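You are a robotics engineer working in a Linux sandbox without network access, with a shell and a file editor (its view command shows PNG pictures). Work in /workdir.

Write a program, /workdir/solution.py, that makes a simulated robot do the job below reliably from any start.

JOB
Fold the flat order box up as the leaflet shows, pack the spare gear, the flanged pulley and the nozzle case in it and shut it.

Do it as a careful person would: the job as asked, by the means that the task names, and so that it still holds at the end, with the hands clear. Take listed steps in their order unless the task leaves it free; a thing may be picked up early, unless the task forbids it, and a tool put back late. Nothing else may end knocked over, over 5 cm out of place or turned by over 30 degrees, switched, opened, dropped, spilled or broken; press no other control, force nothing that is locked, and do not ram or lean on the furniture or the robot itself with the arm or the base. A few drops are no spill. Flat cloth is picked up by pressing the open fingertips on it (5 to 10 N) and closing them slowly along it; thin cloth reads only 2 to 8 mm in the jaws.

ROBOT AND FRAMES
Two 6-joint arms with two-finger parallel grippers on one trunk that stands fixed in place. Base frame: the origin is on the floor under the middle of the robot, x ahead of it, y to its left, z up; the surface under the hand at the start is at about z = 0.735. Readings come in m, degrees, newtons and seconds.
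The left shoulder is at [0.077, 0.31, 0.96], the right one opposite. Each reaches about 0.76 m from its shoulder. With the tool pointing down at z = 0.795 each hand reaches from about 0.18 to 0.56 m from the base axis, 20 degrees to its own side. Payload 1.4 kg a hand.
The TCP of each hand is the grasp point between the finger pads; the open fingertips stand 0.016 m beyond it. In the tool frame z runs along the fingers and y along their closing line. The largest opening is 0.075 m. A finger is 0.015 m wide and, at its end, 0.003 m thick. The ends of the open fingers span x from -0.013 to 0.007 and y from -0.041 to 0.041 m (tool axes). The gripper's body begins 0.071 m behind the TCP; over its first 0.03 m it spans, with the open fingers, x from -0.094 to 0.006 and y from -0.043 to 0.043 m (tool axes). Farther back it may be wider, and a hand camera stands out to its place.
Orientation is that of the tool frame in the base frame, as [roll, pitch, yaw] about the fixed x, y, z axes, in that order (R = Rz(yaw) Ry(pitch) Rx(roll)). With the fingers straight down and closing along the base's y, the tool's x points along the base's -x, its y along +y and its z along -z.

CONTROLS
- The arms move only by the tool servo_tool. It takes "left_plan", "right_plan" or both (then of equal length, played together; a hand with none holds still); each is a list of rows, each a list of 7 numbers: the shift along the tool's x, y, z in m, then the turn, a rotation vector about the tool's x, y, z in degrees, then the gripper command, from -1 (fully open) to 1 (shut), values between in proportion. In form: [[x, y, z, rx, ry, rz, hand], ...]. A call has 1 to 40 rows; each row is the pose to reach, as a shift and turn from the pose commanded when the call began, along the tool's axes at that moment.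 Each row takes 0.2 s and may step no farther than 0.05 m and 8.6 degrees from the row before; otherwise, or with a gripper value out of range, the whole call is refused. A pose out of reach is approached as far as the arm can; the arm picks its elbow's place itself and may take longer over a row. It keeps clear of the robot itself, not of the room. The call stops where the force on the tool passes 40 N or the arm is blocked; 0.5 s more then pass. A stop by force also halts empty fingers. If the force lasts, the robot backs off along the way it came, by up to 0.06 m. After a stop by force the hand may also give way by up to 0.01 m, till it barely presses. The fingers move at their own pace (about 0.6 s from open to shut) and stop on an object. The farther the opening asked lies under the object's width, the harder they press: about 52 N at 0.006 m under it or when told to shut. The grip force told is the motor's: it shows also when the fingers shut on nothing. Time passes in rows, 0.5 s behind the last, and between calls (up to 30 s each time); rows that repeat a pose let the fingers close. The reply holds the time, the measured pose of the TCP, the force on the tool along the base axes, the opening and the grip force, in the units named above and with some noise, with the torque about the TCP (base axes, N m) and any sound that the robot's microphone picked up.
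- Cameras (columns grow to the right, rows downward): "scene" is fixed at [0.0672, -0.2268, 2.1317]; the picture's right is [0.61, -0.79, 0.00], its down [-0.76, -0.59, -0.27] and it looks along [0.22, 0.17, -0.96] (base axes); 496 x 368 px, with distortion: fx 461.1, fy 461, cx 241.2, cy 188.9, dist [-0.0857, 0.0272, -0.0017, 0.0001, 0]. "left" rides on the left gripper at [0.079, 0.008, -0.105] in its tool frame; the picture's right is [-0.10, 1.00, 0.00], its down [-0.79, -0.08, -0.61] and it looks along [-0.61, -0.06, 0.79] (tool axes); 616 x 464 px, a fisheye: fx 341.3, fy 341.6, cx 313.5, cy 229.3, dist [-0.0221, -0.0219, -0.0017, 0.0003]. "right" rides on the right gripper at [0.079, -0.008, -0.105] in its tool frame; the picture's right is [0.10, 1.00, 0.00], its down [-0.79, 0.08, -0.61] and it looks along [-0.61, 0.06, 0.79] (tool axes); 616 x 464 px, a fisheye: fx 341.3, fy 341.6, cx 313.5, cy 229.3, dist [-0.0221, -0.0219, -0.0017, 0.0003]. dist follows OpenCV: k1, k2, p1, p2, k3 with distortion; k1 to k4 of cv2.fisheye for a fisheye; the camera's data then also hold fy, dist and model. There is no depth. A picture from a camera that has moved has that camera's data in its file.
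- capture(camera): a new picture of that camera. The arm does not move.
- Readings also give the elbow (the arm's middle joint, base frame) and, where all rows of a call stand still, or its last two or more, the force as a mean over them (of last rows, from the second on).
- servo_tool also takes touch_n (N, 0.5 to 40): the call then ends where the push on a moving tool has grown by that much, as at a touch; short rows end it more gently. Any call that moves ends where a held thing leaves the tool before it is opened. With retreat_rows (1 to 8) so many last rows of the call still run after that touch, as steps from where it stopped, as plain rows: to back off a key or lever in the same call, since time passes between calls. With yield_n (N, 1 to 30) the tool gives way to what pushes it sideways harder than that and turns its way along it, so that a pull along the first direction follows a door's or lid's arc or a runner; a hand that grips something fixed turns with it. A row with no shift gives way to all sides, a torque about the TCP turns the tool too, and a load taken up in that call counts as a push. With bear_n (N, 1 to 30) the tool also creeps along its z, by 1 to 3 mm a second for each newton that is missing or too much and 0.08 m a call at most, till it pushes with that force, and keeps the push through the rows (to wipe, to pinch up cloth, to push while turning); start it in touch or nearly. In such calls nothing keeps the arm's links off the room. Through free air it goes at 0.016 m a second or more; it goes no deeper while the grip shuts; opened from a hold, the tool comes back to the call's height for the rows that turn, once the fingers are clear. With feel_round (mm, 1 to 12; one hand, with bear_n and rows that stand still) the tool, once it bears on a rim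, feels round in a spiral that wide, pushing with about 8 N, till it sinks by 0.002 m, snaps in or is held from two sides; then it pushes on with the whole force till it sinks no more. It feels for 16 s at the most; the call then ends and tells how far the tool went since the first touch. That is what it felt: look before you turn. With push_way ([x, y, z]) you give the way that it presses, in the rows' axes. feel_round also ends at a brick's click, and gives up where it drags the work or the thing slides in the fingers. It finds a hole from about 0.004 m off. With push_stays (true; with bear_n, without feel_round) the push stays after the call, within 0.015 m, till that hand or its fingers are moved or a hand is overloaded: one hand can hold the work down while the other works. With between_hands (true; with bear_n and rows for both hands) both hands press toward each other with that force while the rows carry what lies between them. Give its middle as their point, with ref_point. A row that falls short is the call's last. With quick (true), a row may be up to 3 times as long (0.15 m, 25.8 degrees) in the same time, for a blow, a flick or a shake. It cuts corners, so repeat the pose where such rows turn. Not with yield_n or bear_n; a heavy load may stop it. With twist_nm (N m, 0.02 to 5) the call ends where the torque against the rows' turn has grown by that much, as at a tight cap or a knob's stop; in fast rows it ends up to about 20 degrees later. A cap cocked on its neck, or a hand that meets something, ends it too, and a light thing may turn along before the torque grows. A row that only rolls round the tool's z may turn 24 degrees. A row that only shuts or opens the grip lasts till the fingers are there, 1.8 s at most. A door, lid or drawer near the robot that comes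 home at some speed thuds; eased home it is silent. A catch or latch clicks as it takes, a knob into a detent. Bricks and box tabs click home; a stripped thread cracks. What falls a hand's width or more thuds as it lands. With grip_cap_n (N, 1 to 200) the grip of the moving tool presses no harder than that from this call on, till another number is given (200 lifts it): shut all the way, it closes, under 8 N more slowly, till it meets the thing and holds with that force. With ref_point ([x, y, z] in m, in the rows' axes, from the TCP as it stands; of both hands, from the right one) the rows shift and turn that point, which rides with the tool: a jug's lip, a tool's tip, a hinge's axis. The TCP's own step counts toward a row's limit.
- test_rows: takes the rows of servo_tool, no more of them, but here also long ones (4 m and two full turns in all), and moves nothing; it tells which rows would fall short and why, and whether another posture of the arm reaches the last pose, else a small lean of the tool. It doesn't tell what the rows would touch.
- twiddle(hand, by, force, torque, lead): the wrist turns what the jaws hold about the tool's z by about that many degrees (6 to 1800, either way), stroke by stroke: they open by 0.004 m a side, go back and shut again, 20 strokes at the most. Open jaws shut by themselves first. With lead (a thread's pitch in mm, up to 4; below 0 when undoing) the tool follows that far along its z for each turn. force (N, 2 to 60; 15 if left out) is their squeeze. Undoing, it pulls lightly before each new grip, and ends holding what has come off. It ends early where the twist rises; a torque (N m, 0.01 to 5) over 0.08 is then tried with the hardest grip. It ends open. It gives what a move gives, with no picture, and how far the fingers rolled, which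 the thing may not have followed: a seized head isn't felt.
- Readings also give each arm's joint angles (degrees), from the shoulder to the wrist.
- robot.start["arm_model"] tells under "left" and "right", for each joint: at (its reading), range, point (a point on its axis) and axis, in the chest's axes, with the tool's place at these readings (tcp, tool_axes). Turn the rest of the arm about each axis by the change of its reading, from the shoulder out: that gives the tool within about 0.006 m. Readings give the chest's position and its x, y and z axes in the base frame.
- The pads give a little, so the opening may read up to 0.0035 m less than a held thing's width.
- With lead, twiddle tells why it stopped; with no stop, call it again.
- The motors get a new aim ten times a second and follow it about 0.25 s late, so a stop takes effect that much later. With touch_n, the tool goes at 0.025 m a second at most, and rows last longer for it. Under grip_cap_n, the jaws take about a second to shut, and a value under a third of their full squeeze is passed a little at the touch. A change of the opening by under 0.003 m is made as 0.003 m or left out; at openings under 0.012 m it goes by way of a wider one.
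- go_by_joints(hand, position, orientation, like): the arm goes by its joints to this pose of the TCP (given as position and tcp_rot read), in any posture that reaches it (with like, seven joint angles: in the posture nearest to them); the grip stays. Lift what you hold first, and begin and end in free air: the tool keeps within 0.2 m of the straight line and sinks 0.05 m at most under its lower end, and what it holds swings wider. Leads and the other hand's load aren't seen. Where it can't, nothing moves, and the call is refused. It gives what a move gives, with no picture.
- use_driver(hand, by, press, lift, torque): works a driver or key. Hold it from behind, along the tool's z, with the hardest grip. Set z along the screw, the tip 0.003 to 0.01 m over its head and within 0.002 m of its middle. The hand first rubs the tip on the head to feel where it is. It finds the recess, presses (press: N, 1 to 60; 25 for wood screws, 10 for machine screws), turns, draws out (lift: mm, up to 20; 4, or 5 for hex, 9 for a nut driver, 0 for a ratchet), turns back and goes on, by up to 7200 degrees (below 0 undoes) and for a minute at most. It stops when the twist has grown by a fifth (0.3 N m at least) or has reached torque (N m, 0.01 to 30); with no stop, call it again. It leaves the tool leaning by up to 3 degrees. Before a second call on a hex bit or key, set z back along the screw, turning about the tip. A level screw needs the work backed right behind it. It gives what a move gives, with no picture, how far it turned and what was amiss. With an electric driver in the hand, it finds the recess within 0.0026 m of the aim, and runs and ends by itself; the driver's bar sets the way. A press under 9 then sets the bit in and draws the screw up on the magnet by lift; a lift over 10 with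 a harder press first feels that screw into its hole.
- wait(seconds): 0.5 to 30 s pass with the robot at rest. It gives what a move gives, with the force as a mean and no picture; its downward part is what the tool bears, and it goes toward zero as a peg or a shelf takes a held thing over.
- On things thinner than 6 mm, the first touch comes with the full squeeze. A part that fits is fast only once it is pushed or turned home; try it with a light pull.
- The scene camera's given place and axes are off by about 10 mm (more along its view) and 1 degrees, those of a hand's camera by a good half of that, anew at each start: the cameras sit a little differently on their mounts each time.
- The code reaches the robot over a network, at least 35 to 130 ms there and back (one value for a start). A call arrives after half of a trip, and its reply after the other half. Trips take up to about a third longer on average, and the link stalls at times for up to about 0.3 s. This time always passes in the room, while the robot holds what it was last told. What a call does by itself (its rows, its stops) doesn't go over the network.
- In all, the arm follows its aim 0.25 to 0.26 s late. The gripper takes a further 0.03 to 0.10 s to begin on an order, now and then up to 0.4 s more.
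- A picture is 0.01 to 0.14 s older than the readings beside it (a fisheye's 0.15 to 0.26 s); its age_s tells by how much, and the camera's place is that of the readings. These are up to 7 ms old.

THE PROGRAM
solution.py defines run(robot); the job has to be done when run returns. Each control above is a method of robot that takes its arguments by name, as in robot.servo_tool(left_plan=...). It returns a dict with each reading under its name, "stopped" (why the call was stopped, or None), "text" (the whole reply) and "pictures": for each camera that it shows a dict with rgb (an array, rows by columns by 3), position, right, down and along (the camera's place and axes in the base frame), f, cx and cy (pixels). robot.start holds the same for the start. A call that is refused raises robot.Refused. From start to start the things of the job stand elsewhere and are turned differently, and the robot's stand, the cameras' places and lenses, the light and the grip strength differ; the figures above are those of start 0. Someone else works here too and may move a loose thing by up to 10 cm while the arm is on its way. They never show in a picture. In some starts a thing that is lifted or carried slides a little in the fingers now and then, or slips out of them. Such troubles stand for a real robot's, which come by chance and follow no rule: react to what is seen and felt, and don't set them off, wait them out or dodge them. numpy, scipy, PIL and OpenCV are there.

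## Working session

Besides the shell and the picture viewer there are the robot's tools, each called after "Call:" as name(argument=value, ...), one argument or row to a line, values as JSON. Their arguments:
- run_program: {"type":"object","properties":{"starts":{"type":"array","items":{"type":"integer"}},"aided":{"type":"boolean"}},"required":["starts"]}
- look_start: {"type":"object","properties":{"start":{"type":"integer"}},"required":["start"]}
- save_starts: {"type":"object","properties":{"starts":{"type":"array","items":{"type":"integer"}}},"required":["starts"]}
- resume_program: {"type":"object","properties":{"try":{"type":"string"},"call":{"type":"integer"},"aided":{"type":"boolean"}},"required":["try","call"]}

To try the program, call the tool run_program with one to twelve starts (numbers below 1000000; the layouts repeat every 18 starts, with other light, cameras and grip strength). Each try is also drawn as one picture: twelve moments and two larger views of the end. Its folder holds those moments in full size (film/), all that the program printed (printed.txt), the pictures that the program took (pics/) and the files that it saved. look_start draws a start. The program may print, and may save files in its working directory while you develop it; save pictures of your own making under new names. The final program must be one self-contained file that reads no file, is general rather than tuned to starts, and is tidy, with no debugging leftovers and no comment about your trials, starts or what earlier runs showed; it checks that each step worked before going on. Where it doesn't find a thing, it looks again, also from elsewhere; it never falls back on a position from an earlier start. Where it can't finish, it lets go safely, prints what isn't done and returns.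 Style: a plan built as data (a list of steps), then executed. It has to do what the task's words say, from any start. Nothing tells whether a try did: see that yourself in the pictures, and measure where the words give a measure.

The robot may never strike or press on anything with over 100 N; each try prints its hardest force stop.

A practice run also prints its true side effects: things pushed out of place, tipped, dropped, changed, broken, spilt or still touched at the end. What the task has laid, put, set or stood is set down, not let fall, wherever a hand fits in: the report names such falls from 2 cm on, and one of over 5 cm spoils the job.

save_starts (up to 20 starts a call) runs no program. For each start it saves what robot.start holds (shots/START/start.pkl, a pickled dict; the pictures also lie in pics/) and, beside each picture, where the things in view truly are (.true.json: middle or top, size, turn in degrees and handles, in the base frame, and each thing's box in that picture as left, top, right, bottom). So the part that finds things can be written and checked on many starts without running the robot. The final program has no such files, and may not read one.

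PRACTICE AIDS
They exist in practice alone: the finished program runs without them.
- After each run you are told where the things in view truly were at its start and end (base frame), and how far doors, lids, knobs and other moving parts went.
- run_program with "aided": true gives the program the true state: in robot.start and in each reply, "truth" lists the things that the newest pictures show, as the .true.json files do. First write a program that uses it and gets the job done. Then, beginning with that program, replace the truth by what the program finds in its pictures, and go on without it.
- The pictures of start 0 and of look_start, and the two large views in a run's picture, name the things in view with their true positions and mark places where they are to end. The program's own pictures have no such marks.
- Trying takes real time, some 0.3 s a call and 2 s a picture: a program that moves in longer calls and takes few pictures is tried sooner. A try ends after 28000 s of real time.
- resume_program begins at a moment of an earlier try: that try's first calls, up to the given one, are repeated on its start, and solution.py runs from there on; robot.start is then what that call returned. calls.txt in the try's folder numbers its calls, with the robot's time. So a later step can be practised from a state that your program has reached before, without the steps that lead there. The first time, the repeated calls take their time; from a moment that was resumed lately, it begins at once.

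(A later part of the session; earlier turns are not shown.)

```bash
cd /workdir; wc -l src/*.py; cat src/5_plan.py
```

```text
   389 src/1_geom.py
   247 src/2_move.py
   491 src/3_see.py
   626 src/4_steps.py
   427 src/5_plan.py
   117 src/z_dev.py
  2297 total


# ---------------------------------------------------------------- packing

def grasp_pose(foot, across, tilt):
    """Fingers round a part that stands on a point, closing along the heading across."""
    rot = attitude(across - 90, tilt)
    return Way(foot + Z * 0.009 + rot[:, 2] * (0.007 - sole(rot)) / -rot[2, 2], rot)


def finger_space(box, way, width):
    """How far the fingers stay from the card that stands round them."""
    edge = np.vstack([np.linspace(FINGER[k], FINGER[k + 8], 9) for k in (1, 3)]) + Y * width / 2
    points = way.tip + np.vstack([edge, edge * [1, -1, 1]]) @ way.rot.T
    return space_to(box, np.c_[points + Z * 0.012, np.zeros(len(points))])


def pack(job, name, spot):
    """Pick a part up with the left hand and set it down on a spot of the box's floor."""
    hand, part, height = job.left, PARTS[name], TABLE + 0.085
    job.park(job.right)
    job.release(hand)
    job.set_down.discard(name)
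    seen, oblong = job.find(name), part.length > 1.2 * part.width

    def pick(grip, tilt, _):
        way = grasp_pose(seen.foot, (seen.yaw if oblong else 0) + grip, tilt)
        span = part.width if grip % 180 else part.length
        return way.but(width=OPEN if finger_space(job.box, way, OPEN) > 0.005 else min(OPEN, span + 0.014))

    def goal(grip, tilt, turned):
        return grasp_pose(job.box.at([*spot, CARD]), job.box.yaw + turned + oblong * grip, tilt)

    def cost(grip, tilt, turned):
        way = pick(grip, tilt, turned)
        return (0.1 * tilt + bool(turned % 180) + 5 * bool(oblong and grip % 180)
                + 2 * abs(way.rot[:, 1] @ unit(way.tip - hand.arm.points[0]))
                + 2 * max(0, 5 - finger_space(job.box, way, way.width) / MM))

    def check_hold():
        if hand.gap < 0.012:
            raise Trouble('the %s is not in the fingers' % name)

    option = job.choose(hand, product(range(0, 360, 90 if oblong else 20), range(0, 35, 5),
                                      (0, 180) if oblong else (160, 180, 200)),
                        lambda *o: [way.up(lift) for lift in (0, 0.08) for way in (pick(*o), goal(*o))],
                        cost, enough=12)
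    job.travel(hand, pick(*option).back(0.05), height, settle=1)
    first, seen = seen, job.spot(hand, name)
    if seen is None or np.linalg.norm(seen.foot - first.foot) > 0.03:
        raise Trouble('the %s has moved' % name)
    seen.yaw = first.yaw + wrap(2 * (seen.yaw - first.yaw)) / 2
    job.move(hand, pick(*option).back(0.025), settle=1)
    job.move(hand, pick(*option).but(pace=0.008), Way(width=0, rows=4))
    check_hold()
    job.holds[hand] = 'part'
    job.travel(hand, goal(*option).back(0.075), height)
    check_hold()
    job.look(hand)
    job.move(hand, goal(*option).back(0.025), settle=2)
    job.move(hand, goal(*option).but(pace=0.006), Way(force=-3 * Z, rows=2))
    check_hold()
    job.move(hand, Way(width=min(OPEN, hand.gap + 0.014), force=SLACK, rows=3))
    del job.holds[hand]
    job.set_down.add(name)
    job.move(hand, hand.way().back(0.03), hand.way().back(0.03).up(0.05).but(width=OPEN))
    job.expect()
    job.spot(hand, name)


# ---------------------------------------------------------------- the robot at work

VANTAGES = (0, 10, 0), (0, 15, 70), (0, 15, -70), (50, 25, -50), (-50, 25, 50), (0, 30, 0)
TABLE_SPOTS = np.array([(x, y, TABLE) for x in (0.42, 0.54) for y in (-0.36, -0.18, 0, 0.18, 0.36)])


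class Job(Rig):
    """The arms, what they hold and what is known."""

    def __init__(self, robot):
        super().__init__(robot)
        self.belief, self.holds, self.parts, self.set_down, self.locked = Belief(), {}, {}, set(), False
        self.belief.reset(PLACE, [*self.right.tip[:2] / MM + [100, 0], 180], [100, 100, 100])
        self.earlier, self.pictures, self.gauged = self.belief.mean, dict(robot.start['pictures']), set()

    @property
    def box(self):
        return Box(self.belief.mean[BOX])

    def expect(self, angles=(), place=None, shift=2.5, loosen=()):
        """Note what a step should have brought about: {crease: (angle, spread)}, and the box's new place."""
        for name, (angle, spread) in dict(angles).items():
            self.belief.reset([ANGLE[name]], angle, spread)
        for name, spread in dict(loosen).items():
            self.belief.loosen(ANGLE[name], spread)
        if place is not None:
            self.belief.mean[BOX][:3] += self.box.offset(place)
        self.belief.loosen(BOX.start + np.arange(3), shift * np.array([1, 1, 0.5]))

    @contextmanager
    def bending(self, angles):
        """For moves that bend several creases: even if they are cut short, the creases may have got this far."""
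        try:
            yield
        finally:
            self.expect(angles)

    def choose(self, hand, options, poses, cost=lambda *option: 0, enough=20):
        """The option whose poses leave the arm the most room."""
        others = self.other(hand).arm.hull(self.other(hand).q)
        rooms = {option: min(enough, *(hand.arm.ease(way.tip, way.rot, others) for way in poses(*option)))
                 for option in options}
        return max(rooms, key=lambda option: rooms[option] + 3 * min(0, rooms[option] - 8) - cost(*option))

    def travel(self, hand, way, height, settle=0):
        """Cross over to a pose; go higher up or round about if the other arm or the box is in the way."""
        box, others, routes = self.box, self.other(hand).arm.hull(self.other(hand).sent), []
        for route in ([way], height), ([way], height + 0.06), ([PARKS[hand.name], way], height):
            rows = [q for q, *_ in copy(hand).route(*route)]
            spaces = np.array([(space_between(hand.arm.hull(q), others),
                                space_to(box, hand_balls(*hand.arm.true_pose(q)))) for q in rows])
            routes.append((np.min(spaces - np.min([(0.026, 0.006), *spaces[[0, -1]] - 0.004], 0)), route))
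            if routes[-1][0] > 0:
                break
        self.send({hand: hand.commands(hand.route(*max(routes, key=lambda pair: round(pair[0] / 0.004))[1]))})
        self.settle(hand, settle)

    def near(self, hand, way, height=None, within=0.012):
        """Go to a pose near the work and look from there; follow the box if it lies a little elsewhere."""
        for _ in range(3):
            before = self.box
            self.travel(hand, way, height or before.top() + 0.035)
            self.look(hand)
            spin = self.box.rot @ before.rot.T
            old, way = way, way.but(tip=self.box.origin + spin @ (way.tip - before.origin), rot=spin @ way.rot)
            if np.linalg.norm(way.tip - old.tip) < within:
                return
            if np.linalg.norm(self.box.origin - before.origin) > 0.03:
                break
        raise Trouble('the box has moved')

    def adopt(self, belief):
        self.belief = belief
        for hand in self.hands.values():
            hand.learn(belief.mean[ARM[hand.name]].copy())

    def capture(self, hand):
        """A new picture. The joints' play is unknown again, creases may have crept, an unlocked wall sprung open."""
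        self.pictures[hand.name] = self.robot.capture(camera=hand.name)['pictures'][hand.name]
        self.belief.reset(np.arange(BOX.stop)[ARM[hand.name]][PLAY], 0, ERROR_SPREAD[PLAY])
        for index in ANGLE.values():
            self.belief.loosen(index, 1 if abs(self.belief.mean[index]) > 8 else 0.1)
        if self.locked:
            self.belief.reset(LOCKED, 89.5, 1)
        elif self.box.angle['inner'] > 30 and self.clicks < 2:
            self.belief.loosen(WALL, [8, 4, 8])
        return self.view(hand)

    def view(self, hand):
        return View(self.pictures[hand.name], hand, self.other(hand))

    def look(self, hand):
        """Bring what is known up to date with a picture."""
        fit = best_fit(self.capture(hand), self.belief, self.earlier)
        if fit.lines > 20:
            if fit.share < 0.7:
                raise Trouble('the box does not look as expected')
            self.adopt(fit.belief)

    def aimed(self, hand, point, rot, distance):
        """A pose that points at a point from a distance, or from as far off as the hand needs to clear the box."""
        lowest = ((HAND[:, :3] @ rot.T)[:, 2] - HAND[:, 3]).min()
        rise = max(self.box.top(), Box(self.earlier[BOX]).top()) + 0.02 - lowest - point[2]
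        return Way(point - rot[:, 2] * max(distance, rise / max(0.3, -rot[2, 2])), rot)

    def glance(self, hand, *creases):
        """Look from a pose near by that shows the angles of some creases well."""
        view, middle = self.view(hand), self.box.middle(creases[0])
        rots = [turn(axis, lean) @ hand.rot for axis in (X, Y) for lean in (-40, -20, 20, 40)] + [hand.rot]
        ways = [self.aimed(hand, middle + [*shift, 0], rot, 0.07) for rot in rots if rot[2, 2] < -0.6
                for shift in product((-0.05, 0, 0.05), repeat=2)]
        ways = [way for way in ways if hand.arm.ease(way.tip, way.rot, view.balls + [0, 0, 0, 0.025]) > 10]
        costs = [doubt_left(view, self.belief, way, creases)
                 + 0.002 * np.abs(hand.arm.posture(way.tip, way.rot) - hand.q).max() for way in ways]
        with suppress(Trouble):
            if ways:
                self.travel(hand, ways[np.argmin(costs)], self.box.top() + 0.03)
        self.look(hand)

    def tour(self, hand, points, vantages, distance):
        """Take a hand to one pose after another from which its camera takes in points on the table."""
        self.park(self.other(hand))
        for point, (aside, tilt, roll) in product(points, vantages):
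            way = self.aimed(hand, point, attitude(heading(point - hand.arm.points[0]) + aside, tilt, roll), distance)
            if hand.arm.ease(way.tip, way.rot, self.view(hand).balls) > 8:
                self.travel(hand, way.but(width=OPEN), way.tip[2])
                yield self.capture(hand)

    def survey(self, hand, swing):
        """Find the box from high above, wherever it lies."""
        spots = sorted(TABLE_SPOTS, key=lambda spot: np.linalg.norm(spot - self.box.origin))
        for view in self.tour(hand, [self.near_side(hand)] + spots[:4], VANTAGES[::5], 0.19):
            self.gauge(hand, view)
            found = search_box(view, self.belief, swing).belief.mean[PLACE]
            fit = best_fit(view, self.belief.but(PLACE, found, [20, 20, 6]), self.earlier)
            if self.belief.spread(PLACE).max() < 30:
                unmoved = best_fit(view, self.belief, self.earlier)
                fit = unmoved if unmoved.score + 8 > fit.score else fit
            if fit.share > 0.78 and fit.lines > 50:
                return self.adopt(fit.belief)
        raise Trouble('the box is not to be seen')

    def near_side(self, hand):
        """The middle of the box's floor, or the point toward it where a hand still looks down with ease."""
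        foot = np.r_[hand.arm.points[0][:2], TABLE]
        return foot + unit(self.box.origin - foot) * min(0.46, np.linalg.norm(self.box.origin - foot))

    def gauge(self, hand, view):
        """Measure where a hand's fingertips lie for its camera, if that is still to be done."""
        belief = None if hand.name in self.gauged else see_fingertips(view, self.belief, hand.gap)
        if belief:
            self.gauged.add(hand.name)
            self.adopt(belief)

    def spot(self, hand, name):
        """Look for a part from where the hand is."""
        self.look(hand)
        self.parts[name] = see_part(self.view(hand), PARTS[name])
        return self.parts[name]

    def find(self, name):
        """Look round for a part, beginning where it was seen last, and then straight at it."""
        seen = self.parts.get(name) or see_part(self.view(self.left), PARTS[name])
        first = self.box.origin + Y * 0.22 if seen is None else seen.foot
        spots = [first, self.box.origin] + sorted(TABLE_SPOTS, key=lambda spot: np.linalg.norm(spot - first))
        for _ in range(2):
            views = self.tour(self.left, spots, VANTAGES[::5], 0.14)
            seen = self.parts[name] = next(filter(None, (see_part(view, PARTS[name]) for view in views)), None)
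            if seen is None:
                raise Trouble('the %s is not to be seen' % name)
            if np.linalg.norm(seen.foot - spots[0]) < 0.06:
                break
            spots.insert(0, seen.foot)
        return seen

    def release(self, hand):
        """Take a hand off what it holds."""
        held = self.holds.pop(hand, None)
        if held in ('wall', 'side'):
            self.move(hand, Way(width=0.036, force=SLACK, rows=4), hand.way().back(0.06))
        elif held:
            self.move(hand, Way(force=SLACK), hand.way().up(0.05))
        if held == 'side':
            angle = self.box.angle['right side']
            self.expect({'right side': (angle if angle > 82 else 0.3 * angle + 21, 10)}, shift=4)
            self.look(hand)
        elif held:
            self.expect()

    def park(self, hand):
        self.release(hand)
        if np.linalg.norm(hand.tip - PARKS[hand.name].tip) > 0.025:
            self.travel(hand, PARKS[hand.name], TABLE + 0.1 if hand is self.left else self.box.top() + 0.035)

    def let_go(self):
        """Whatever has happened, set down what is carried, open the fingers and draw both hands back."""
        for hand in self.hands.values():
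            held = self.holds.pop(hand, None)
            if held == 'part' and hand.gap > 0.012:
                with suppress(Trouble):
                    self.move(hand, hand.way().up(TABLE + 0.008 - hand.tip[2]).but(pace=0.006), touch_n=6)
            with suppress(Trouble):
                self.move(hand, Way(width=min(OPEN, hand.gap + 0.02), force=SLACK, rows=4))
            with suppress(Trouble):
                if hand.tip[2] < self.box.top() + 0.02:
                    self.move(hand, hand.way().back(0.04))
            with suppress(Trouble):
                self.move(hand, hand.above(hand.way(), self.box.top() + 0.04), grip_cap_n=200)
            with suppress(Trouble):
                self.rebase(hand)

    def recover(self, creases):
        """Let go and find out afresh how the box lies."""
        self.let_go()
        changed = [name for name, index in ANGLE.items() if abs(self.belief.mean - self.earlier)[index] > 5]
        standing = ('back', 'lid') if self.box.angle['back'] > 8 else ()
        self.expect(loosen={name: 10 for name in (*creases, *changed, *standing)})
        self.survey(self.right, 45)
        self.park(self.right)

    def bring(self, place, strict):
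        """See to it that the box lies at a place."""
        for slack in 5 if strict else 12, 12, 12, 12:
            if place is None or np.all(np.abs(self.box.offset(place)) * [1, 1, 2] < slack):
                return
            if self.box.angle['front'] > 80:
                carry_tray(self, place)
            elif self.box.angle['right side'] > 25:
                carry_blank(self, place)
            else:
                slide_blank(self, place)
        raise Trouble('the box does not come to its place')


def find_box(job):
    """Find the flat box, and let each arm learn its errors by looking at it in several postures."""
    for hand in job.right, job.left:
        job.survey(hand, 180 if hand is job.right else 12)
        for view in job.tour(hand, [job.near_side(hand)], VANTAGES[1:5], 0.11):
            job.gauge(hand, view)
            fit = best_fit(view, job.belief, job.earlier)
            if fit.share > 0.78:
                job.adopt(fit.belief)


# ---------------------------------------------------------------- the plan

@dataclass
class Step:
    """What to do and where the box has to lie for it; the step is repeated until a measure is as large as wanted.

    When the tries are used up, the least measure still lets the work go on.
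    """
    name: str
    place: tuple
    action: object
    args: tuple
    measure: object
    wanted: float = 1
    least: float = 1
    tries: int = 3


class Bend:
    """The summed angles of some creases, as a measure."""

    def __init__(self, *creases):
        self.creases = creases

    def __call__(self, job):
        return sum(job.box.angle[name] for name in self.creases)


def packed(name):
    """A measure that is 1 if a part was last seen in the box, and 2 if the hand has also set it down there."""
    def measure(job):
        seen = job.parts.get(name)
        return bool(seen and np.all(np.abs(job.box.local(seen.foot)[:2]) < [80, 66])) * (1 + (name in job.set_down))
    return measure


NEAR, ASKEW, SQUARE, WINGS, FACING = (462, -180), (440, -185, 140), (400, -156, 195), (450, -120, 133), (395, -100, 174)
MOST_MISHAPS = 8
HOLD_LEFT, HOLD_RIGHT = ((-60, -160, CARD), 50, 45), ((68, -160, CARD), 75, 48, 45)

PLAN = [
    Step('find the box', None, find_box, (), lambda job: len(job.gauged), 2, 0, 2),
    Step('start the right side', NEAR, prise, ('right side',), Bend('right side'), 29, 25, 9),
    Step('start the left side', ASKEW, prise, ('left side',), Bend('left side'), 29, 20, 9),
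    Step('fold the left side up', SQUARE, fold_side, ('left side',), Bend('left side'), 84, 78),
    Step('fold the right side up', SQUARE, fold_side, ('right side',), Bend('right side'), 84, 78),
    Step('fold the right front ear in', SQUARE, fold_ear, ('right front ear', 0, -1, 158, HOLD_LEFT),
         Bend('right front ear'), 77, 65),
    Step('fold the right back ear in', SQUARE, fold_ear, ('right back ear', 0, 1, 160, HOLD_LEFT),
         Bend('right back ear'), 81, 70),
    Step('fold the left back ear in', SQUARE, fold_ear, ('left back ear', -5, 1, 156, HOLD_LEFT),
         Bend('left back ear'), 81, 70),
    Step('fold the left front ear in', SQUARE, fold_ear, ('left front ear', -7, -1, 152, HOLD_RIGHT),
         Bend('left front ear'), 75, 65),
    Step('start the inner wall', SQUARE, prise, ('top',), Bend('top', 'inner'), 9, 6, 9),
    Step('curl the inner wall up', SQUARE, curl_front, (), Bend('top', 'inner'), 48, 38),
    Step('lift the front wall', SQUARE, lift_front, (), Bend('front'), 27, 18),
    Step('roll the front wall over the ears', SQUARE, roll_front, (), Bend('front'), 83, 80, 4),
    Step('press the tabs home', SQUARE, seat_tabs, (), lambda job: job.locked),
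    Step('raise the back wall and the lid', SQUARE, raise_lid, (), Bend('back', 'lid'), 42, 35),
    Step('stand the back wall up', FACING, set_back, (), Bend('back', 'lid'), 72, 60, 2),
    Step('fold the right wing in', WINGS, fold_wing, ('right wing',), Bend('right wing'), 62, 55),
    Step('set the right wing', WINGS, nip_wing, ('right wing',), Bend('right wing'), 88, 80),
    Step('fold the left wing in', WINGS, fold_wing, ('left wing',), Bend('left wing'), 62, 55),
    Step('set the left wing', WINGS, nip_wing, ('left wing',), Bend('left wing'), 88, 80),
    Step('fold the flap', FACING, fold_flap, (), Bend('flap'), 44, 30),
    Step('pack the spare gear', FACING, pack, ('spare gear', (42, 27)), packed('spare gear'), 2, 1, 5),
    Step('pack the flanged pulley', FACING, pack, ('flanged pulley', (-42, 27)), packed('flanged pulley'), 2, 1, 5),
    Step('pack the nozzle case', FACING, pack, ('nozzle case', (0, -24)), packed('nozzle case'), 2, 1, 5),
    Step('stand the back wall up again', FACING, set_back, (), Bend('back'), 41, 30, 2),
    Step('shut the lid', FACING, shut_lid, (), Bend('back', 'lid'), 166, 166, 4),
    Step('press the lid home', None, press_lid, (), Bend('back', 'lid'), 180, 173),
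]


def perform(job, step, *before):
    """Try a step until it has worked.

    After a mishap, first find out afresh how things lie. If the step before has come undone, do that again.
    """
    job.earlier, tries, mishaps, setbacks, lost = job.belief.mean.copy(), 0, 0, 0, False
    while mishaps < MOST_MISHAPS and (lost or step.measure(job) < step.wanted and tries < step.tries):
        try:
            if lost:
                job.recover(getattr(step.measure, 'creases', ()))
            elif before and before[0].measure(job) < before[0].least and setbacks < 2:
                setbacks += 1
                perform(job, *before)
            else:
                job.bring(step.place, strict=mishaps > 1 and not tries)
                step.action(job, *step.args)
                tries += 1
            lost = False
        except Trouble:
            mishaps, lost = mishaps + 1, True
    return not lost and step.measure(job) >= step.least


def work(job, plan):
    """Do the steps in their order, and take the hands clear; returns the steps that are not done."""
    undone = [plan[k] for k in dropwhile(lambda k: perform(job, *plan[k::-1]), range(len(plan)))]
    if undone:
        job.let_go()
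    for hand in job.left, job.right:
        with suppress(Trouble):
            job.park(hand)
    return undone


def run(robot):
    undone = work(Job(robot), PLAN)
    print('Not done: %s.' % '; '.join(step.name for step in undone) if undone else 'The box is packed and shut.')
```

```bash
cd /workdir; cat src/2_move.py
```

```text
# ---------------------------------------------------------------- moving

MOST_LEAD = 0.105, 15.5


class Trouble(Exception):
    """A step could not be done."""


@dataclass
class Way:
    """A pose to pass through. What is left out stays as it was.

    tip is the point between the fingertips, force what they are to exert, pace the longest step of a row.
    """
    tip: object = None
    rot: object = None
    width: float = None
    force: object = None
    moment: object = (0, 0, 0)
    pace: float = 0.02
    spin: float = 6.0
    rows: int = 1

    def but(self, **changes):
        return replace(self, **changes)

    def back(self, distance):
        return self.but(tip=self.tip - self.rot[:, 2] * distance)

    def up(self, height):
        return self.but(tip=self.tip + Z * height)


PARKS = {'left': Way(np.array([0.33, 0.28, 0.92]), attitude(-5, 5), OPEN),
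         'right': Way(np.array([0.27, -0.44, 0.95]), attitude(-30), OPEN)}


class Hand:
    """One arm with its aim, the command that brings it there, and its last readings."""

    def __init__(self, start, name):
        self.name, self.arm = name, Arm(start, name)
        self.q = self.arm.home
        self.sense(start)
        self.width = OPEN
        self.rest()

    def sense(self, reply):
        self.q = self.arm.solve(*read_pose(reply, self.name), np.array(reply[self.name + '_joint angles'])[JOINTS])[0]
        self.gap = reply[self.name + '_gripper_width']

    def rest(self):
        """Take the measured pose as the commanded one."""
        self.sent = self.aim = self.q
        self.drift, self.trim, self.force = np.zeros((3, 6))
        self.tip, self.rot = self.arm.true_pose(self.q)

    def learn(self, errors):
        """Take over a better estimate of the arm's errors; the joints' aim stays."""
        self.arm.errors = errors
        self.tip, self.rot = self.arm.true_pose(self.aim, load=self.arm.load(self.aim, self.force))

    def pose(self):
        return self.arm.true_pose(self.q, load=self.arm.load(self.q, self.force))

    def way(self):
        return Way(self.tip, self.rot)

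    def push(self):
        """The force that the fingertips exert, as the joints' lag tells it."""
        jac = np.array([self.arm.torque(self.q, axis) for axis in np.eye(6)[:3]]).T
        weight = 1 / (FRICTION * STIFFNESS)
        extra = (self.sent - self.q) * STIFFNESS - self.arm.torque(self.q, self.force)
        return self.force[:3] + np.linalg.lstsq(jac * weight[:, None], extra * weight, rcond=None)[0]

    def lead(self, q, force):
        """How far the command has to lie beyond the hand for it to exert a force, in m and in degrees."""
        here, ahead = self.arm.chain(q), self.arm.chain(q + self.arm.torque(q, force) / STIFFNESS)
        return np.linalg.norm([ahead[0] - here[0], to_vector(ahead[1] @ here[1].T)], axis=1)

    def trace(self, ways):
        """Rows of (joint aim, opening, force) along straight lines through the ways."""
        rows, q = [], self.aim
        for way in ways:
            start = self.tip, self.rot, self.width, self.force
            given = way.tip, way.rot, way.width, None if way.force is None else np.r_[way.force, way.moment]
            tip, rot, width, force = (old if new is None else np.array(new, float) for old, new in zip(start, given))
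            spin = to_vector(rot @ start[1].T)
            count = int(np.ceil(max(way.rows, np.linalg.norm(tip - start[0]) / way.pace,
                                    np.linalg.norm(spin) / way.spin, np.linalg.norm(force - start[3]) / 3)))
            for part in np.arange(1, count + 1) / count:
                point, effort = start[0] + (tip - start[0]) * part, start[3] + (force - start[3]) * part
                effort = effort / max(1, *self.lead(q, effort) / MOST_LEAD)
                q, miss = self.arm.solve_true(point, from_vector(spin * part) @ start[1], q, effort)
                allowed = np.clip(q, self.arm.low, self.arm.high)
                if miss > 0.002 or np.abs(q - allowed).max() > 5:
                    raise Trouble('the %s hand cannot reach %s' % (self.name, point.round(3).tolist()))
                rows.append((allowed, start[2] + (width - start[2]) * part, effort))
            self.tip, self.rot, self.width, self.force = tip, rot, width, force
        return rows

    def sweep(self, way, width):
        """Rows that take the joints evenly to a pose, for long ways through free air."""
        tip, rot = way.tip, way.rot
        goal = self.arm.posture(tip, rot)
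        if goal is None:
            raise Trouble('the %s hand cannot reach %s' % (self.name, tip.round(3).tolist()))
        goal = np.clip(self.arm.solve_true(tip, rot, goal)[0], self.arm.low, self.arm.high)
        count = int(np.ceil(max(1, np.abs((goal - self.aim) / [4, 4, 6, 7, 7, 7]).max())))
        rows = [(self.aim + (goal - self.aim) * part, width, np.zeros(6)) for part in np.arange(1, count + 1) / count]
        self.tip, self.rot, self.width, self.force = tip, rot, width, np.zeros(6)
        return rows

    def above(self, way, height):
        """The pose raised to a height, or as far toward it as the arm reaches."""
        rise = max(0, height - way.tip[2])
        while rise > 0.01 and self.arm.ease(way.tip + Z * rise, way.rot) < 4:
            rise -= 0.01
        return way.up(rise)

    def route(self, ways, height):
        """Rows that rise to a height, cross over some poses and come down to the last."""
        start, rows = self.aim, self.trace([self.above(self.way(), height).but(force=[0, 0, 0], pace=0.03)])
        try:
            for way in ways:
                self.aim = rows[-1][0]
                rows += self.sweep(self.above(way, height), self.width if ways[-1].width is None else ways[-1].width)
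            self.aim = rows[-1][0]
            return rows + self.trace([Way(ways[-1].tip)])
        finally:
            self.aim = start

    def commands(self, rows):
        """Joint commands for rows, leading the aim by what friction and the wanted force take."""
        out = []
        for q, width, force in rows:
            step = q - self.aim
            self.drift = np.clip(self.drift + step / 0.15, -1, 1)
            self.trim = self.trim * np.exp(-np.abs(step).max() / 15)
            self.aim = q
            out.append((q + self.drift * FRICTION + self.trim + self.arm.torque(q, force) / STIFFNESS, width))
        return out

    def plan(self, commands):
        """Joint commands as the rows of one call."""
        rows, (place, axes) = [], self.arm.chain(self.sent)[:2]
        for self.sent, width in commands:
            tcp, rot = self.arm.chain(self.sent)[:2]
            grip = np.clip(1 - 2 * width / OPEN, -1, 1)
            rows.append(np.r_[axes.T @ (tcp - place), to_vector(axes.T @ rot), grip].tolist())
        return rows

    def correct(self):
        """Lead the joints that have come to rest beside their aim a little farther."""
        miss = self.aim - self.q
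        way = np.where(np.abs(miss) > [0.08, 0.1, 0.1, 0.15, 0.15, 0.3], np.sign(miss), 0)
        onward = way * self.drift > 0
        self.trim = self.trim + np.where(onward, 0.8, 0.2) * miss * np.abs(way)
        self.drift = np.where(onward | (way == 0), self.drift, 0.5 * way)


def short_rows(plans):
    """Joint commands of equal length for all hands, each list led by the present one, in steps that a row may take."""
    length = max(map(len, plans.values()))
    plans = {hand: [(hand.sent, plan[0][1])] + plan + plan[-1:] * (length - len(plan)) for hand, plan in plans.items()}
    rows = {hand: plan[:1] for hand, plan in plans.items()}
    for k in range(length):
        parts = 1
        for hand, plan in plans.items():
            a, b = hand.arm.chain(plan[k][0]), hand.arm.chain(plan[k + 1][0])
            parts = max(parts, np.linalg.norm(a[0] - b[0]) / 0.045, np.linalg.norm(to_vector(a[1].T @ b[1])) / 8)
        for hand, plan in plans.items():
            rows[hand] += [(q, plan[k + 1][1]) for q in between(plan[k][0], plan[k + 1][0], int(np.ceil(parts)))]
    return rows


class Rig:
    """Both arms."""

    def __init__(self, robot):
        self.robot = robot
        self.hands = {name: Hand(robot.start, name) for name in HANDS}
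        self.left, self.right = self.hands['left'], self.hands['right']
        self.reply, self.clicks = robot.start, 0

    def other(self, hand):
        return self.left if hand is self.right else self.right

    def call(self, control, **arguments):
        try:
            self.reply = getattr(self.robot, control)(**arguments)
        except self.robot.Refused as refusal:
            raise Trouble('a move was refused: %s' % refusal) from None
        self.clicks += self.reply['text'].count('click')
        for hand in self.hands.values():
            hand.sense(self.reply)

    def send(self, plans, **options):
        """Play joint commands, {hand: [(joints, opening)]}, in as few calls as the limits allow."""
        rows = short_rows(plans)
        for first in range(1, max(map(len, rows.values())), 40):
            self.call('servo_tool', **options,
                      **{hand.name + '_plan': hand.plan(part[first:first + 40]) for hand, part in rows.items()})
            why, text = self.reply['stopped'], self.reply['text']
            row = re.search(r'row (\d+)', why or text)
            last = first + int(row.group(1)) - 1 if row else first
            if why and 'left the tool' in why:
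                remainder = {hand: rows[hand][last:] if hand in rows else [(hand.sent, hand.width)]
                             for hand in self.hands.values()}
                for hand in remainder:
                    hand.sent = hand.q
                return self.send(remainder, **options)
            if why:
                for hand in self.hands.values():
                    hand.rest()
                raise Trouble('a move was stopped: %s' % why)
            if 'short by' in text:
                for hand, part in rows.items():
                    hand.rest()
                    hand.sent = (part[last][0] + part[last - (hand.name + ' hand out' in text)][0]) / 2
                raise Trouble('a move fell short')

    def rebase(self, hand):
        """Make the pose at which a hand stands free its commanded pose."""
        place, rot, angles = (self.reply[hand.name + key] for key in ('_position', '_tcp_rot', '_joint angles'))
        q = hand.q
        self.call('go_by_joints', hand=hand.name, position=place, orientation=rot, like=angles)
        hand.rest()
        hand.sent = q

    def move(self, hand, *ways, settle=0, **options):
        self.send({hand: hand.commands(hand.trace(ways))}, **options)
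        self.settle(hand, settle)

    def both(self, left, right, **options):
        self.send({hand: hand.commands(hand.trace(ways)) for hand, ways in ((self.left, left), (self.right, right))},
                  **options)

    def settle(self, hand, times, within=0.001):
        for _ in range(times):
            if np.linalg.norm(hand.pose()[0] - hand.tip) < within:
                break
            hand.correct()
            self.send({hand: hand.commands([(hand.aim, hand.width, hand.force)])})
```

```bash
cd /workdir; cat src/4_steps.py | sed -n 1,330p
```

```text
# ---------------------------------------------------------------- poses on the box

SLACK = [0, 0, 0]


def sole(rot):
    """How far the lowest corner of the shut fingertips lies under the point between them."""
    return -min((rot @ [x, y, 0])[2] for x in (-0.007, 0.005) for y in (-0.0025, 0.0025))


def touch_pose(box, spot, bearing, tilt, roll=0):
    """Fingertips set down on a spot (x, y, z in the box's frame)."""
    rot = attitude(box.yaw + bearing, tilt, roll)
    return Way(box.at(spot) + Z * sole(rot), rot)


def pinch_pose(box, panel, angle, along, out, lean, flip):
    """Fingers on both faces of a panel, pointing at its crease."""
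    hinge, flat, normal, axis = box.hinge(panel, along)
    outward, normal = turn(axis, angle) @ flat, turn(axis, angle) @ normal
    return Way(hinge + outward * out * MM, frame(normal * flip, turn(normal, lean) @ -outward))


def front_pose(box, point, tilt, gap, lean, force=(0, 0), moment=0):
    """Fingers astride the front wall, the inner one at a point (mm inward of the front crease, and up)."""
    across, pointing = box.way(turn(X, tilt) @ Y), box.way(turn(X, tilt) @ -Z)
    tip = box.at([0, point[0] + PANELS['front'][1][1], point[1]]) - across * gap * MM / 2
    return Way(tip, frame(-across, turn(across, lean) @ pointing), gap * MM, box.way(np.r_[0, force]),
               box.way(-X) * moment, pace=0.006)


def tipped(box, way, angle):
    """A pose that rides with the tray as it is tipped over its front edge."""
    tilt, edge = turn(box.way(X), angle), box.at([0, -78, 0])
    return way.but(tip=edge + tilt @ (way.tip - edge), rot=tilt @ way.rot)


def wall_pose(box, press=0):
    """Fingers pinching the finished front wall."""
    return front_pose(box, (8.5, 22), 0, 10, 30).but(width=None, force=-press * Z, pace=0.02)


def flap_pose(box, angles, along, lean, flip):
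    back, lid, flap = angles
    return pinch_pose(box.bent({'back': back, 'lid': lid}), 'flap', flap, along, 20, lean, flip)


# ---------------------------------------------------------------- holding and moving the box

def steady(job, hand, spot, bearing, tilt, roll=0, press=9):
    """Hold the box down with shut fingertips."""
    if job.holds.get(hand) == spot:
        return
    job.release(hand)

    def pose():
        return touch_pose(job.box, spot, bearing, tilt, roll).but(width=0)

    job.near(hand, pose().up(0.015))
    job.move(hand, pose().but(pace=0.004), Way(force=-press * Z))
    job.holds[hand] = spot


def take_wall(job):
    """Hold the tray by its front wall with the left hand."""
    hand = job.left
    if job.holds.get(hand) != 'wall':
        job.release(hand)
        job.near(hand, wall_pose(job.box).back(0.045).but(width=0.04), height=TABLE + 0.085)
        if job.box.angle['front'] < 80:
            raise Trouble('the front wall has sprung open')
        job.move(hand, wall_pose(job.box).but(pace=0.01), Way(width=0, rows=4))
        job.holds[hand] = 'wall'
    if not 0.006 < hand.gap < 0.016:
        raise Trouble('the left hand does not hold the front wall')


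def carry_tray(job, place):
    job.park(job.right)
    take_wall(job)
    box = job.box
    job.move(job.left, *[wall_pose(box.toward(place, part), 0.5).but(spin=5) for part in np.linspace(0, 1, 6)],
             wall_pose(box.toward(place), 8))
    job.expect(place=place, shift=5)


def carry_blank(job, place):
    """Pinch the raised right side and take the card to a place by it."""
    hand, panel = job.right, 'right side'
    job.park(job.left)
    job.release(hand)
    start = job.box.angle[panel]
    slope = max(start, min(start + 22, 80))

    def pose(box, angle, along, lean, flip):
        return pinch_pose(box, panel, angle, along, 26, lean, flip).but(spin=4)

    def entry(along, lean, flip):
        way, under = pose(job.box, slope, along, lean, flip), 48 * polar(slope - job.box.angle[panel])[1] - 7
        return way.but(tip=way.tip - way.rot[:, 1] * flip * max(0, under) * MM, width=0.03, pace=0.008)

    last, *option = job.choose(
        hand, product((min(slope, start + 10), max(slope, 80)), (-40, 0, 40), range(-30, 31, 15), (1, -1)),
        lambda last, *o: [entry(*o).back(0.04)] + [pose(job.box.toward(place, part), slope + (last - slope) * part, *o)
                                                   for part in (0, 0.5, 1)],
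        cost=lambda last, along, lean, flip: 0.2 * last + 0.1 * abs(along) + 0.1 * abs(lean), enough=15)
    job.near(hand, entry(*option).back(0.04), within=0.03)
    box = job.box
    job.move(hand, entry(*option).back(0.03), settle=1)
    job.move(hand, entry(*option), Way(width=0.008, rows=2), pose(box, slope, *option).but(width=0, rows=2),
             Way(rows=2))
    job.holds[hand] = 'side'
    if hand.gap < 0.0015:
        raise Trouble('the right side is not in the fingers')
    job.move(hand, *[pose(box.toward(place, part), slope + (last - slope) * part, *option).but(force=-Z)
                     for part in np.linspace(0, 1, 6)], Way(force=SLACK), settle=2)
    job.expect({panel: (last, 6)}, place, shift=5)


def slide_blank(job, place):
    """Press the fingertips on the floor and draw the flat card over the table."""
    hand = job.right
    job.park(job.left)
    job.release(hand)

    def pose(box, x, y, bearing, tilt):
        return touch_pose(box, (x, y, CARD), bearing, tilt).but(width=0.05)

    option = job.choose(hand, product((0, 40), (0, 30), range(0, 360, 30), (0, 15, 30)),
                        lambda *o: [pose(job.box.toward(place, part), *o) for part in (0, 1)],
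                        cost=lambda x, y, bearing, tilt: 0.05 * (x + y) + 0.1 * tilt)
    job.near(hand, pose(job.box, *option).up(0.03), within=0.03)
    start, end = pose(job.box, *option), pose(job.box.toward(place), *option)
    pull = unit(end.tip - start.tip) * 3.5
    job.move(hand, start.up(0.005).but(pace=0.01), start.but(pace=0.003), Way(force=-9 * Z), Way(force=pull - 9 * Z),
             end.but(pace=0.01), Way(force=-9 * Z))
    job.move(hand, Way(force=SLACK), end.up(0.07))
    job.expect(place=place, shift=8)
    job.look(hand)


# ---------------------------------------------------------------- sides and ears

def rise(box, panel):
    return box.angle[panel] + (box.angle['inner'] if panel == 'top' else 0)


def prise(job, panel):
    """Start a panel off the table: one finger pins the card, the other grips the panel's edge, and the hand rocks."""
    hand, rock = job.right, 33
    length, spots, inset, press = (53.2, (-18, 18), 2.5, 22) if panel == 'top' else (48, (-45, 0, 45), 0, 19)
    job.park(job.left)
    job.release(hand)
    start = np.radians(max(0, rise(job.box, panel)))
    behind = 69 - length * np.cos(start)

    def pose(angle, span, along, lean, flip, push=0, share=0, draw=0):
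        hinge, flat, normal, axis = job.box.hinge(panel, along)
        across, up = turn(axis, angle) @ flat, turn(axis, angle) @ normal
        pin = hinge + (normal * CARD / 2 - flat * (behind - inset)) * MM
        return Way(pin + across * span / 2, frame(across * flip, turn(across, lean) @ -up),
                   force=-push * Z - draw * flat, moment=np.cross(across * span * (share - 0.5), -push * Z))

    def span_at(angle):
        slope = np.arctan2(length * np.sin(start), behind + length * np.cos(start))
        sight = slope + np.radians(angle)
        return (behind * np.cos(sight) + np.sqrt(length ** 2 - (behind * np.sin(sight)) ** 2)) * np.cos(slope) * MM

    option = job.choose(hand, product(spots, (-15, -8, 0, 8, 15), (1, -1)),
                        lambda *o: [pose(angle, 0.07, *o) for angle in (0, rock)],
                        cost=lambda along, lean, flip: 0.4 * abs(lean), enough=25)
    job.near(hand, pose(-2.3, OPEN, *option).up(0.015 + length * MM * np.sin(start)).but(width=OPEN))
    down = pose(-2.3, OPEN, *option)
    job.move(hand, down.up(0.005).but(pace=0.006), settle=2)
    job.move(hand, down.but(pace=0.003), pose(-2.3, OPEN, *option, 5, 0.5), pose(-2.3, OPEN, *option, press, 0.4))
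    job.move(hand, Way(width=0.05), pose(-2.3, 0.068, *option, press, 0.4).but(rows=3), grip_cap_n=10)
    job.move(hand, pose(-2.3, 0.068, *option, press, 0.15).but(rows=4))
    lead = hand.gap - span_at(0) - 0.005
    job.move(hand, *[pose(angle, span_at(angle), *option, np.interp(angle, (11, rock), (press, 15)), draw=4)
                     .but(width=span_at(angle) + lead, spin=9) for angle in np.linspace(0, rock, 9)])
    job.move(hand, Way(width=OPEN, force=SLACK),
             Way(hand.tip + Z * 0.05 + job.box.hinge(panel)[1] * 0.005, pose(10, 0.07, *option).rot), grip_cap_n=200)
    job.expect({'top': (12, 6), 'inner': (2, 2)} if panel == 'top' else {panel: (20 + 0.6 * np.degrees(start), 12)})
    job.glance(hand, panel)


def fold_side(job, panel):
    """Push a side up and far over with the shut fingers, and press it there until the crease has set."""
    hand = job.right
    steady(job, job.left, (5, -105, CARD), 95, 48, -90, press=15)
    job.release(hand)

    def pose(angle, along, tilt, lean, flip, start, press=0, clear=0):
        hinge, flat, normal, axis = job.box.hinge(panel, along)
        tilt, out = tilt * np.clip((110 - angle) / 40, 0, 1), 39 if angle < 80 else 42
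        outward, inner = turn(axis, angle) @ flat, turn(axis, angle) @ normal
        across, up = turn(axis, tilt) @ flat, turn(axis, tilt) @ normal
        if angle >= 90 + tilt:
            lever, tip = out, outward * out - inner * (2.5 + 1.5 * polar(angle)[1])
        else:
            lever, tip = 48, outward * 48 - inner * 1.5 + across * 3.5 - up * (48 - out)
        push = turn(axis, max(angle + 90, min(150, angle + 125))) @ flat
        moment = 0.14 * np.clip((angle - start) / (15 + 0.6 * start), 0, 1)
        return Way(hinge + (tip + across * clear) * MM, frame(across * flip, turn(across, lean) @ -up), 0,
                   push * moment / (lever * MM * (push @ inner)) + press * (turn(axis, 258) @ flat), pace=0.008)

    start = job.box.angle[panel]
    option = job.choose(hand, product((-20, 0, 20), (-10, 0, 10), (-15, 0, 15), (1, -1)),
                        lambda *o: [pose(angle, *o, start, clear=8) for angle in (start, 90, 145)],
                        cost=lambda along, tilt, lean, flip: 0.2 * abs(tilt + 10) + 0.1 * abs(lean) + 0.05 * abs(along))
    job.near(hand, pose(start, *option, start, clear=10).up(0.03))
    start = job.box.angle[panel]
    job.move(hand, pose(start, *option, start, clear=8), settle=1)
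    job.move(hand, *[pose(angle, *option, start) for angle in np.linspace(start, 138, 10)],
             pose(142, *option, start, press=7).but(rows=2))
    before, downward = hand.pose()[0], turn(job.box.hinge(panel)[3], 145) @ Z
    for _ in range(10):
        job.move(hand, pose(150, *option, start, press=21).but(rows=3))
        if (hand.pose()[0] - before) @ downward > 0.005:
            break
    job.move(hand, *[pose(angle, *option, start).but(force=SLACK, pace=0.012) for angle in (138, 120, 100, 80)],
             pose(75, *option, start).up(0.06).but(force=SLACK, pace=0.02))
    side = panel.split()[0]
    job.expect({panel: (87, 8), side + ' front ear': (-14, 6), side + ' back ear': (-14, 6)})
    job.glance(hand, panel, side + ' front ear', side + ' back ear')


def fold_ear(job, panel, lean, flip, farthest, hold):
    """Pinch an ear from above and roll it round its crease."""
    hand, side = job.right, PANELS[panel][0]
    steady(job, job.left, *hold)
    job.release(hand)

    def pose(angle):
        box = job.box.bent({side: 91})
        axis = box.hinge(panel)[3]
        upward = np.sign(axis[2])
        way = pinch_pose(box, panel, angle, 6 * upward, 45, 0, flip)
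        closing = way.rot[:, 1]
        return way.but(rot=frame(closing, turn(closing * flip, lean) @ (-axis * upward)), spin=8)

    def entry():
        start = max(-4, job.box.angle[panel])
        return start, pose(start).but(width=min(OPEN, 0.036 + 0.002 * (start - job.box.angle[panel])), pace=0.01)

    job.near(hand, entry()[1].up(0.04))
    start, way = entry()
    job.move(hand, way.up(0.03), way, Way(width=0, rows=5))
    job.move(hand, *[pose(angle) for angle in np.linspace(start, farthest, 12)])
    job.move(hand, *[pose(angle) for angle in np.linspace(farthest, 96, 6)], Way(width=0.02, rows=3),
             pose(96).up(0.055))
    job.expect({panel: (84, 10)}, loosen={side: 2})
    job.glance(hand, panel, side)


# ---------------------------------------------------------------- the double front wall

FRONT_MOMENT, TOP_MOMENT = 0.19, 0.125


def strip_point(front, curl, out):
    """A point on the outside of the inner wall, seen along the creases, in mm from the front crease."""
    top = front + min(90, max(0.7 * curl, curl - 13))
    return ([0, CARD / 2] + 48 * polar(180 - front) + 7 * polar(180 - top) + out * polar(180 - front - curl)
            + CARD / 2 * polar(270 - front - curl))


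def moment_of(lever, force):
    return (lever[1] * force[0] - lever[0] * force[1]) * MM


def pin_floor(job):
    job.release(job.left)
    steady(job, job.right, (0, 40, CARD), -102, 44, press=18)


def curl_front(job):
    """Push the inner wall up by its edge, so that it stays standing."""
    hand = job.left
    pin_floor(job)

    def path():
        def edge(curl, depth, push, tilt=20, clear=0):
            point = strip_point(0, curl, 46.2) + depth * polar(tilt - 90) - [3.3 + clear, 0]
            return front_pose(job.box, point, tilt, 0, 12, (push, 0))

        start = rise(job.box, 'top')
        rising = [edge(start, 4.5, 0, clear=8), edge(start, 4.5, 1.5)]
        rising += [edge(*row) for row in ((22, 4.5, 4.5), (35, 5, 6), (50, 6, 6), (62, 8, 5.5, 14)) if row[0] > start]
        return rising + [front_pose(job.box, (y, z), 5, 0, 12, force) for y, z, force in (
            (-58, 36, (5, -1.5)), (-46, 34, (5, -1)), (-34, 32, (4.5, -1)), (-24, 30, (4, -1.5)),
            (-45, 32, (1.5, 0)), (-65, 32, (0, 0)), (-80, 32, (0, 0)))]

    job.near(hand, path()[0].up(0.025))
    ways = path()
    job.move(hand, ways[0].up(0.01), settle=2)
    job.move(hand, ways[0].but(pace=0.004), settle=1)
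    job.move(hand, *ways[1:], Way(ways[-1].tip + Z * 0.06 - job.box.way(Y) * 0.02))
    job.expect({'top': (58, 12), 'inner': (2, 2), 'front': (0.5, 1.5)})
    job.glance(hand, 'top')


def lift_front(job):
    """Pinch the standing inner wall and draw the front wall up by it."""
    hand = job.left
    pin_floor(job)

    def path():
        start, ways = rise(job.box, 'top'), []
        for front, slope, share in ((0, start, 0), (15, start + 12, 1), (30, 82, 1), (45, 89, 1), (60, 93, 1),
                                    (78, 95, 1), (55, 92, 0.4), (38, 90, 0)):
            point = strip_point(front, slope - front, 26) - CARD / 2 * polar(270 - slope)
            spring = TOP_MOMENT * (slope - front - start) / 67
            force = polar(90 - front) * (FRONT_MOMENT * share - spring) / 0.048
            ways.append(front_pose(job.box, point, 90 - slope, 0, 20, force,
                                   spring - moment_of(point - 48 * polar(180 - front), force)))
        return ways

    job.near(hand, path()[0].back(0.04).but(width=0.03))
    ways = path()
    job.move(hand, ways[0].but(width=0.03, pace=0.008), Way(width=0, rows=4))
    with job.bending({'front': (36, 10), 'top': (50, 10), 'inner': (2, 2)}):
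        job.move(hand, *ways[1:])
        job.move(hand, Way(width=0.04, force=SLACK, rows=3), hand.way().up(0.06))
    job.glance(hand, 'front', 'top')


def follow(job, hand, ways, axes):
```

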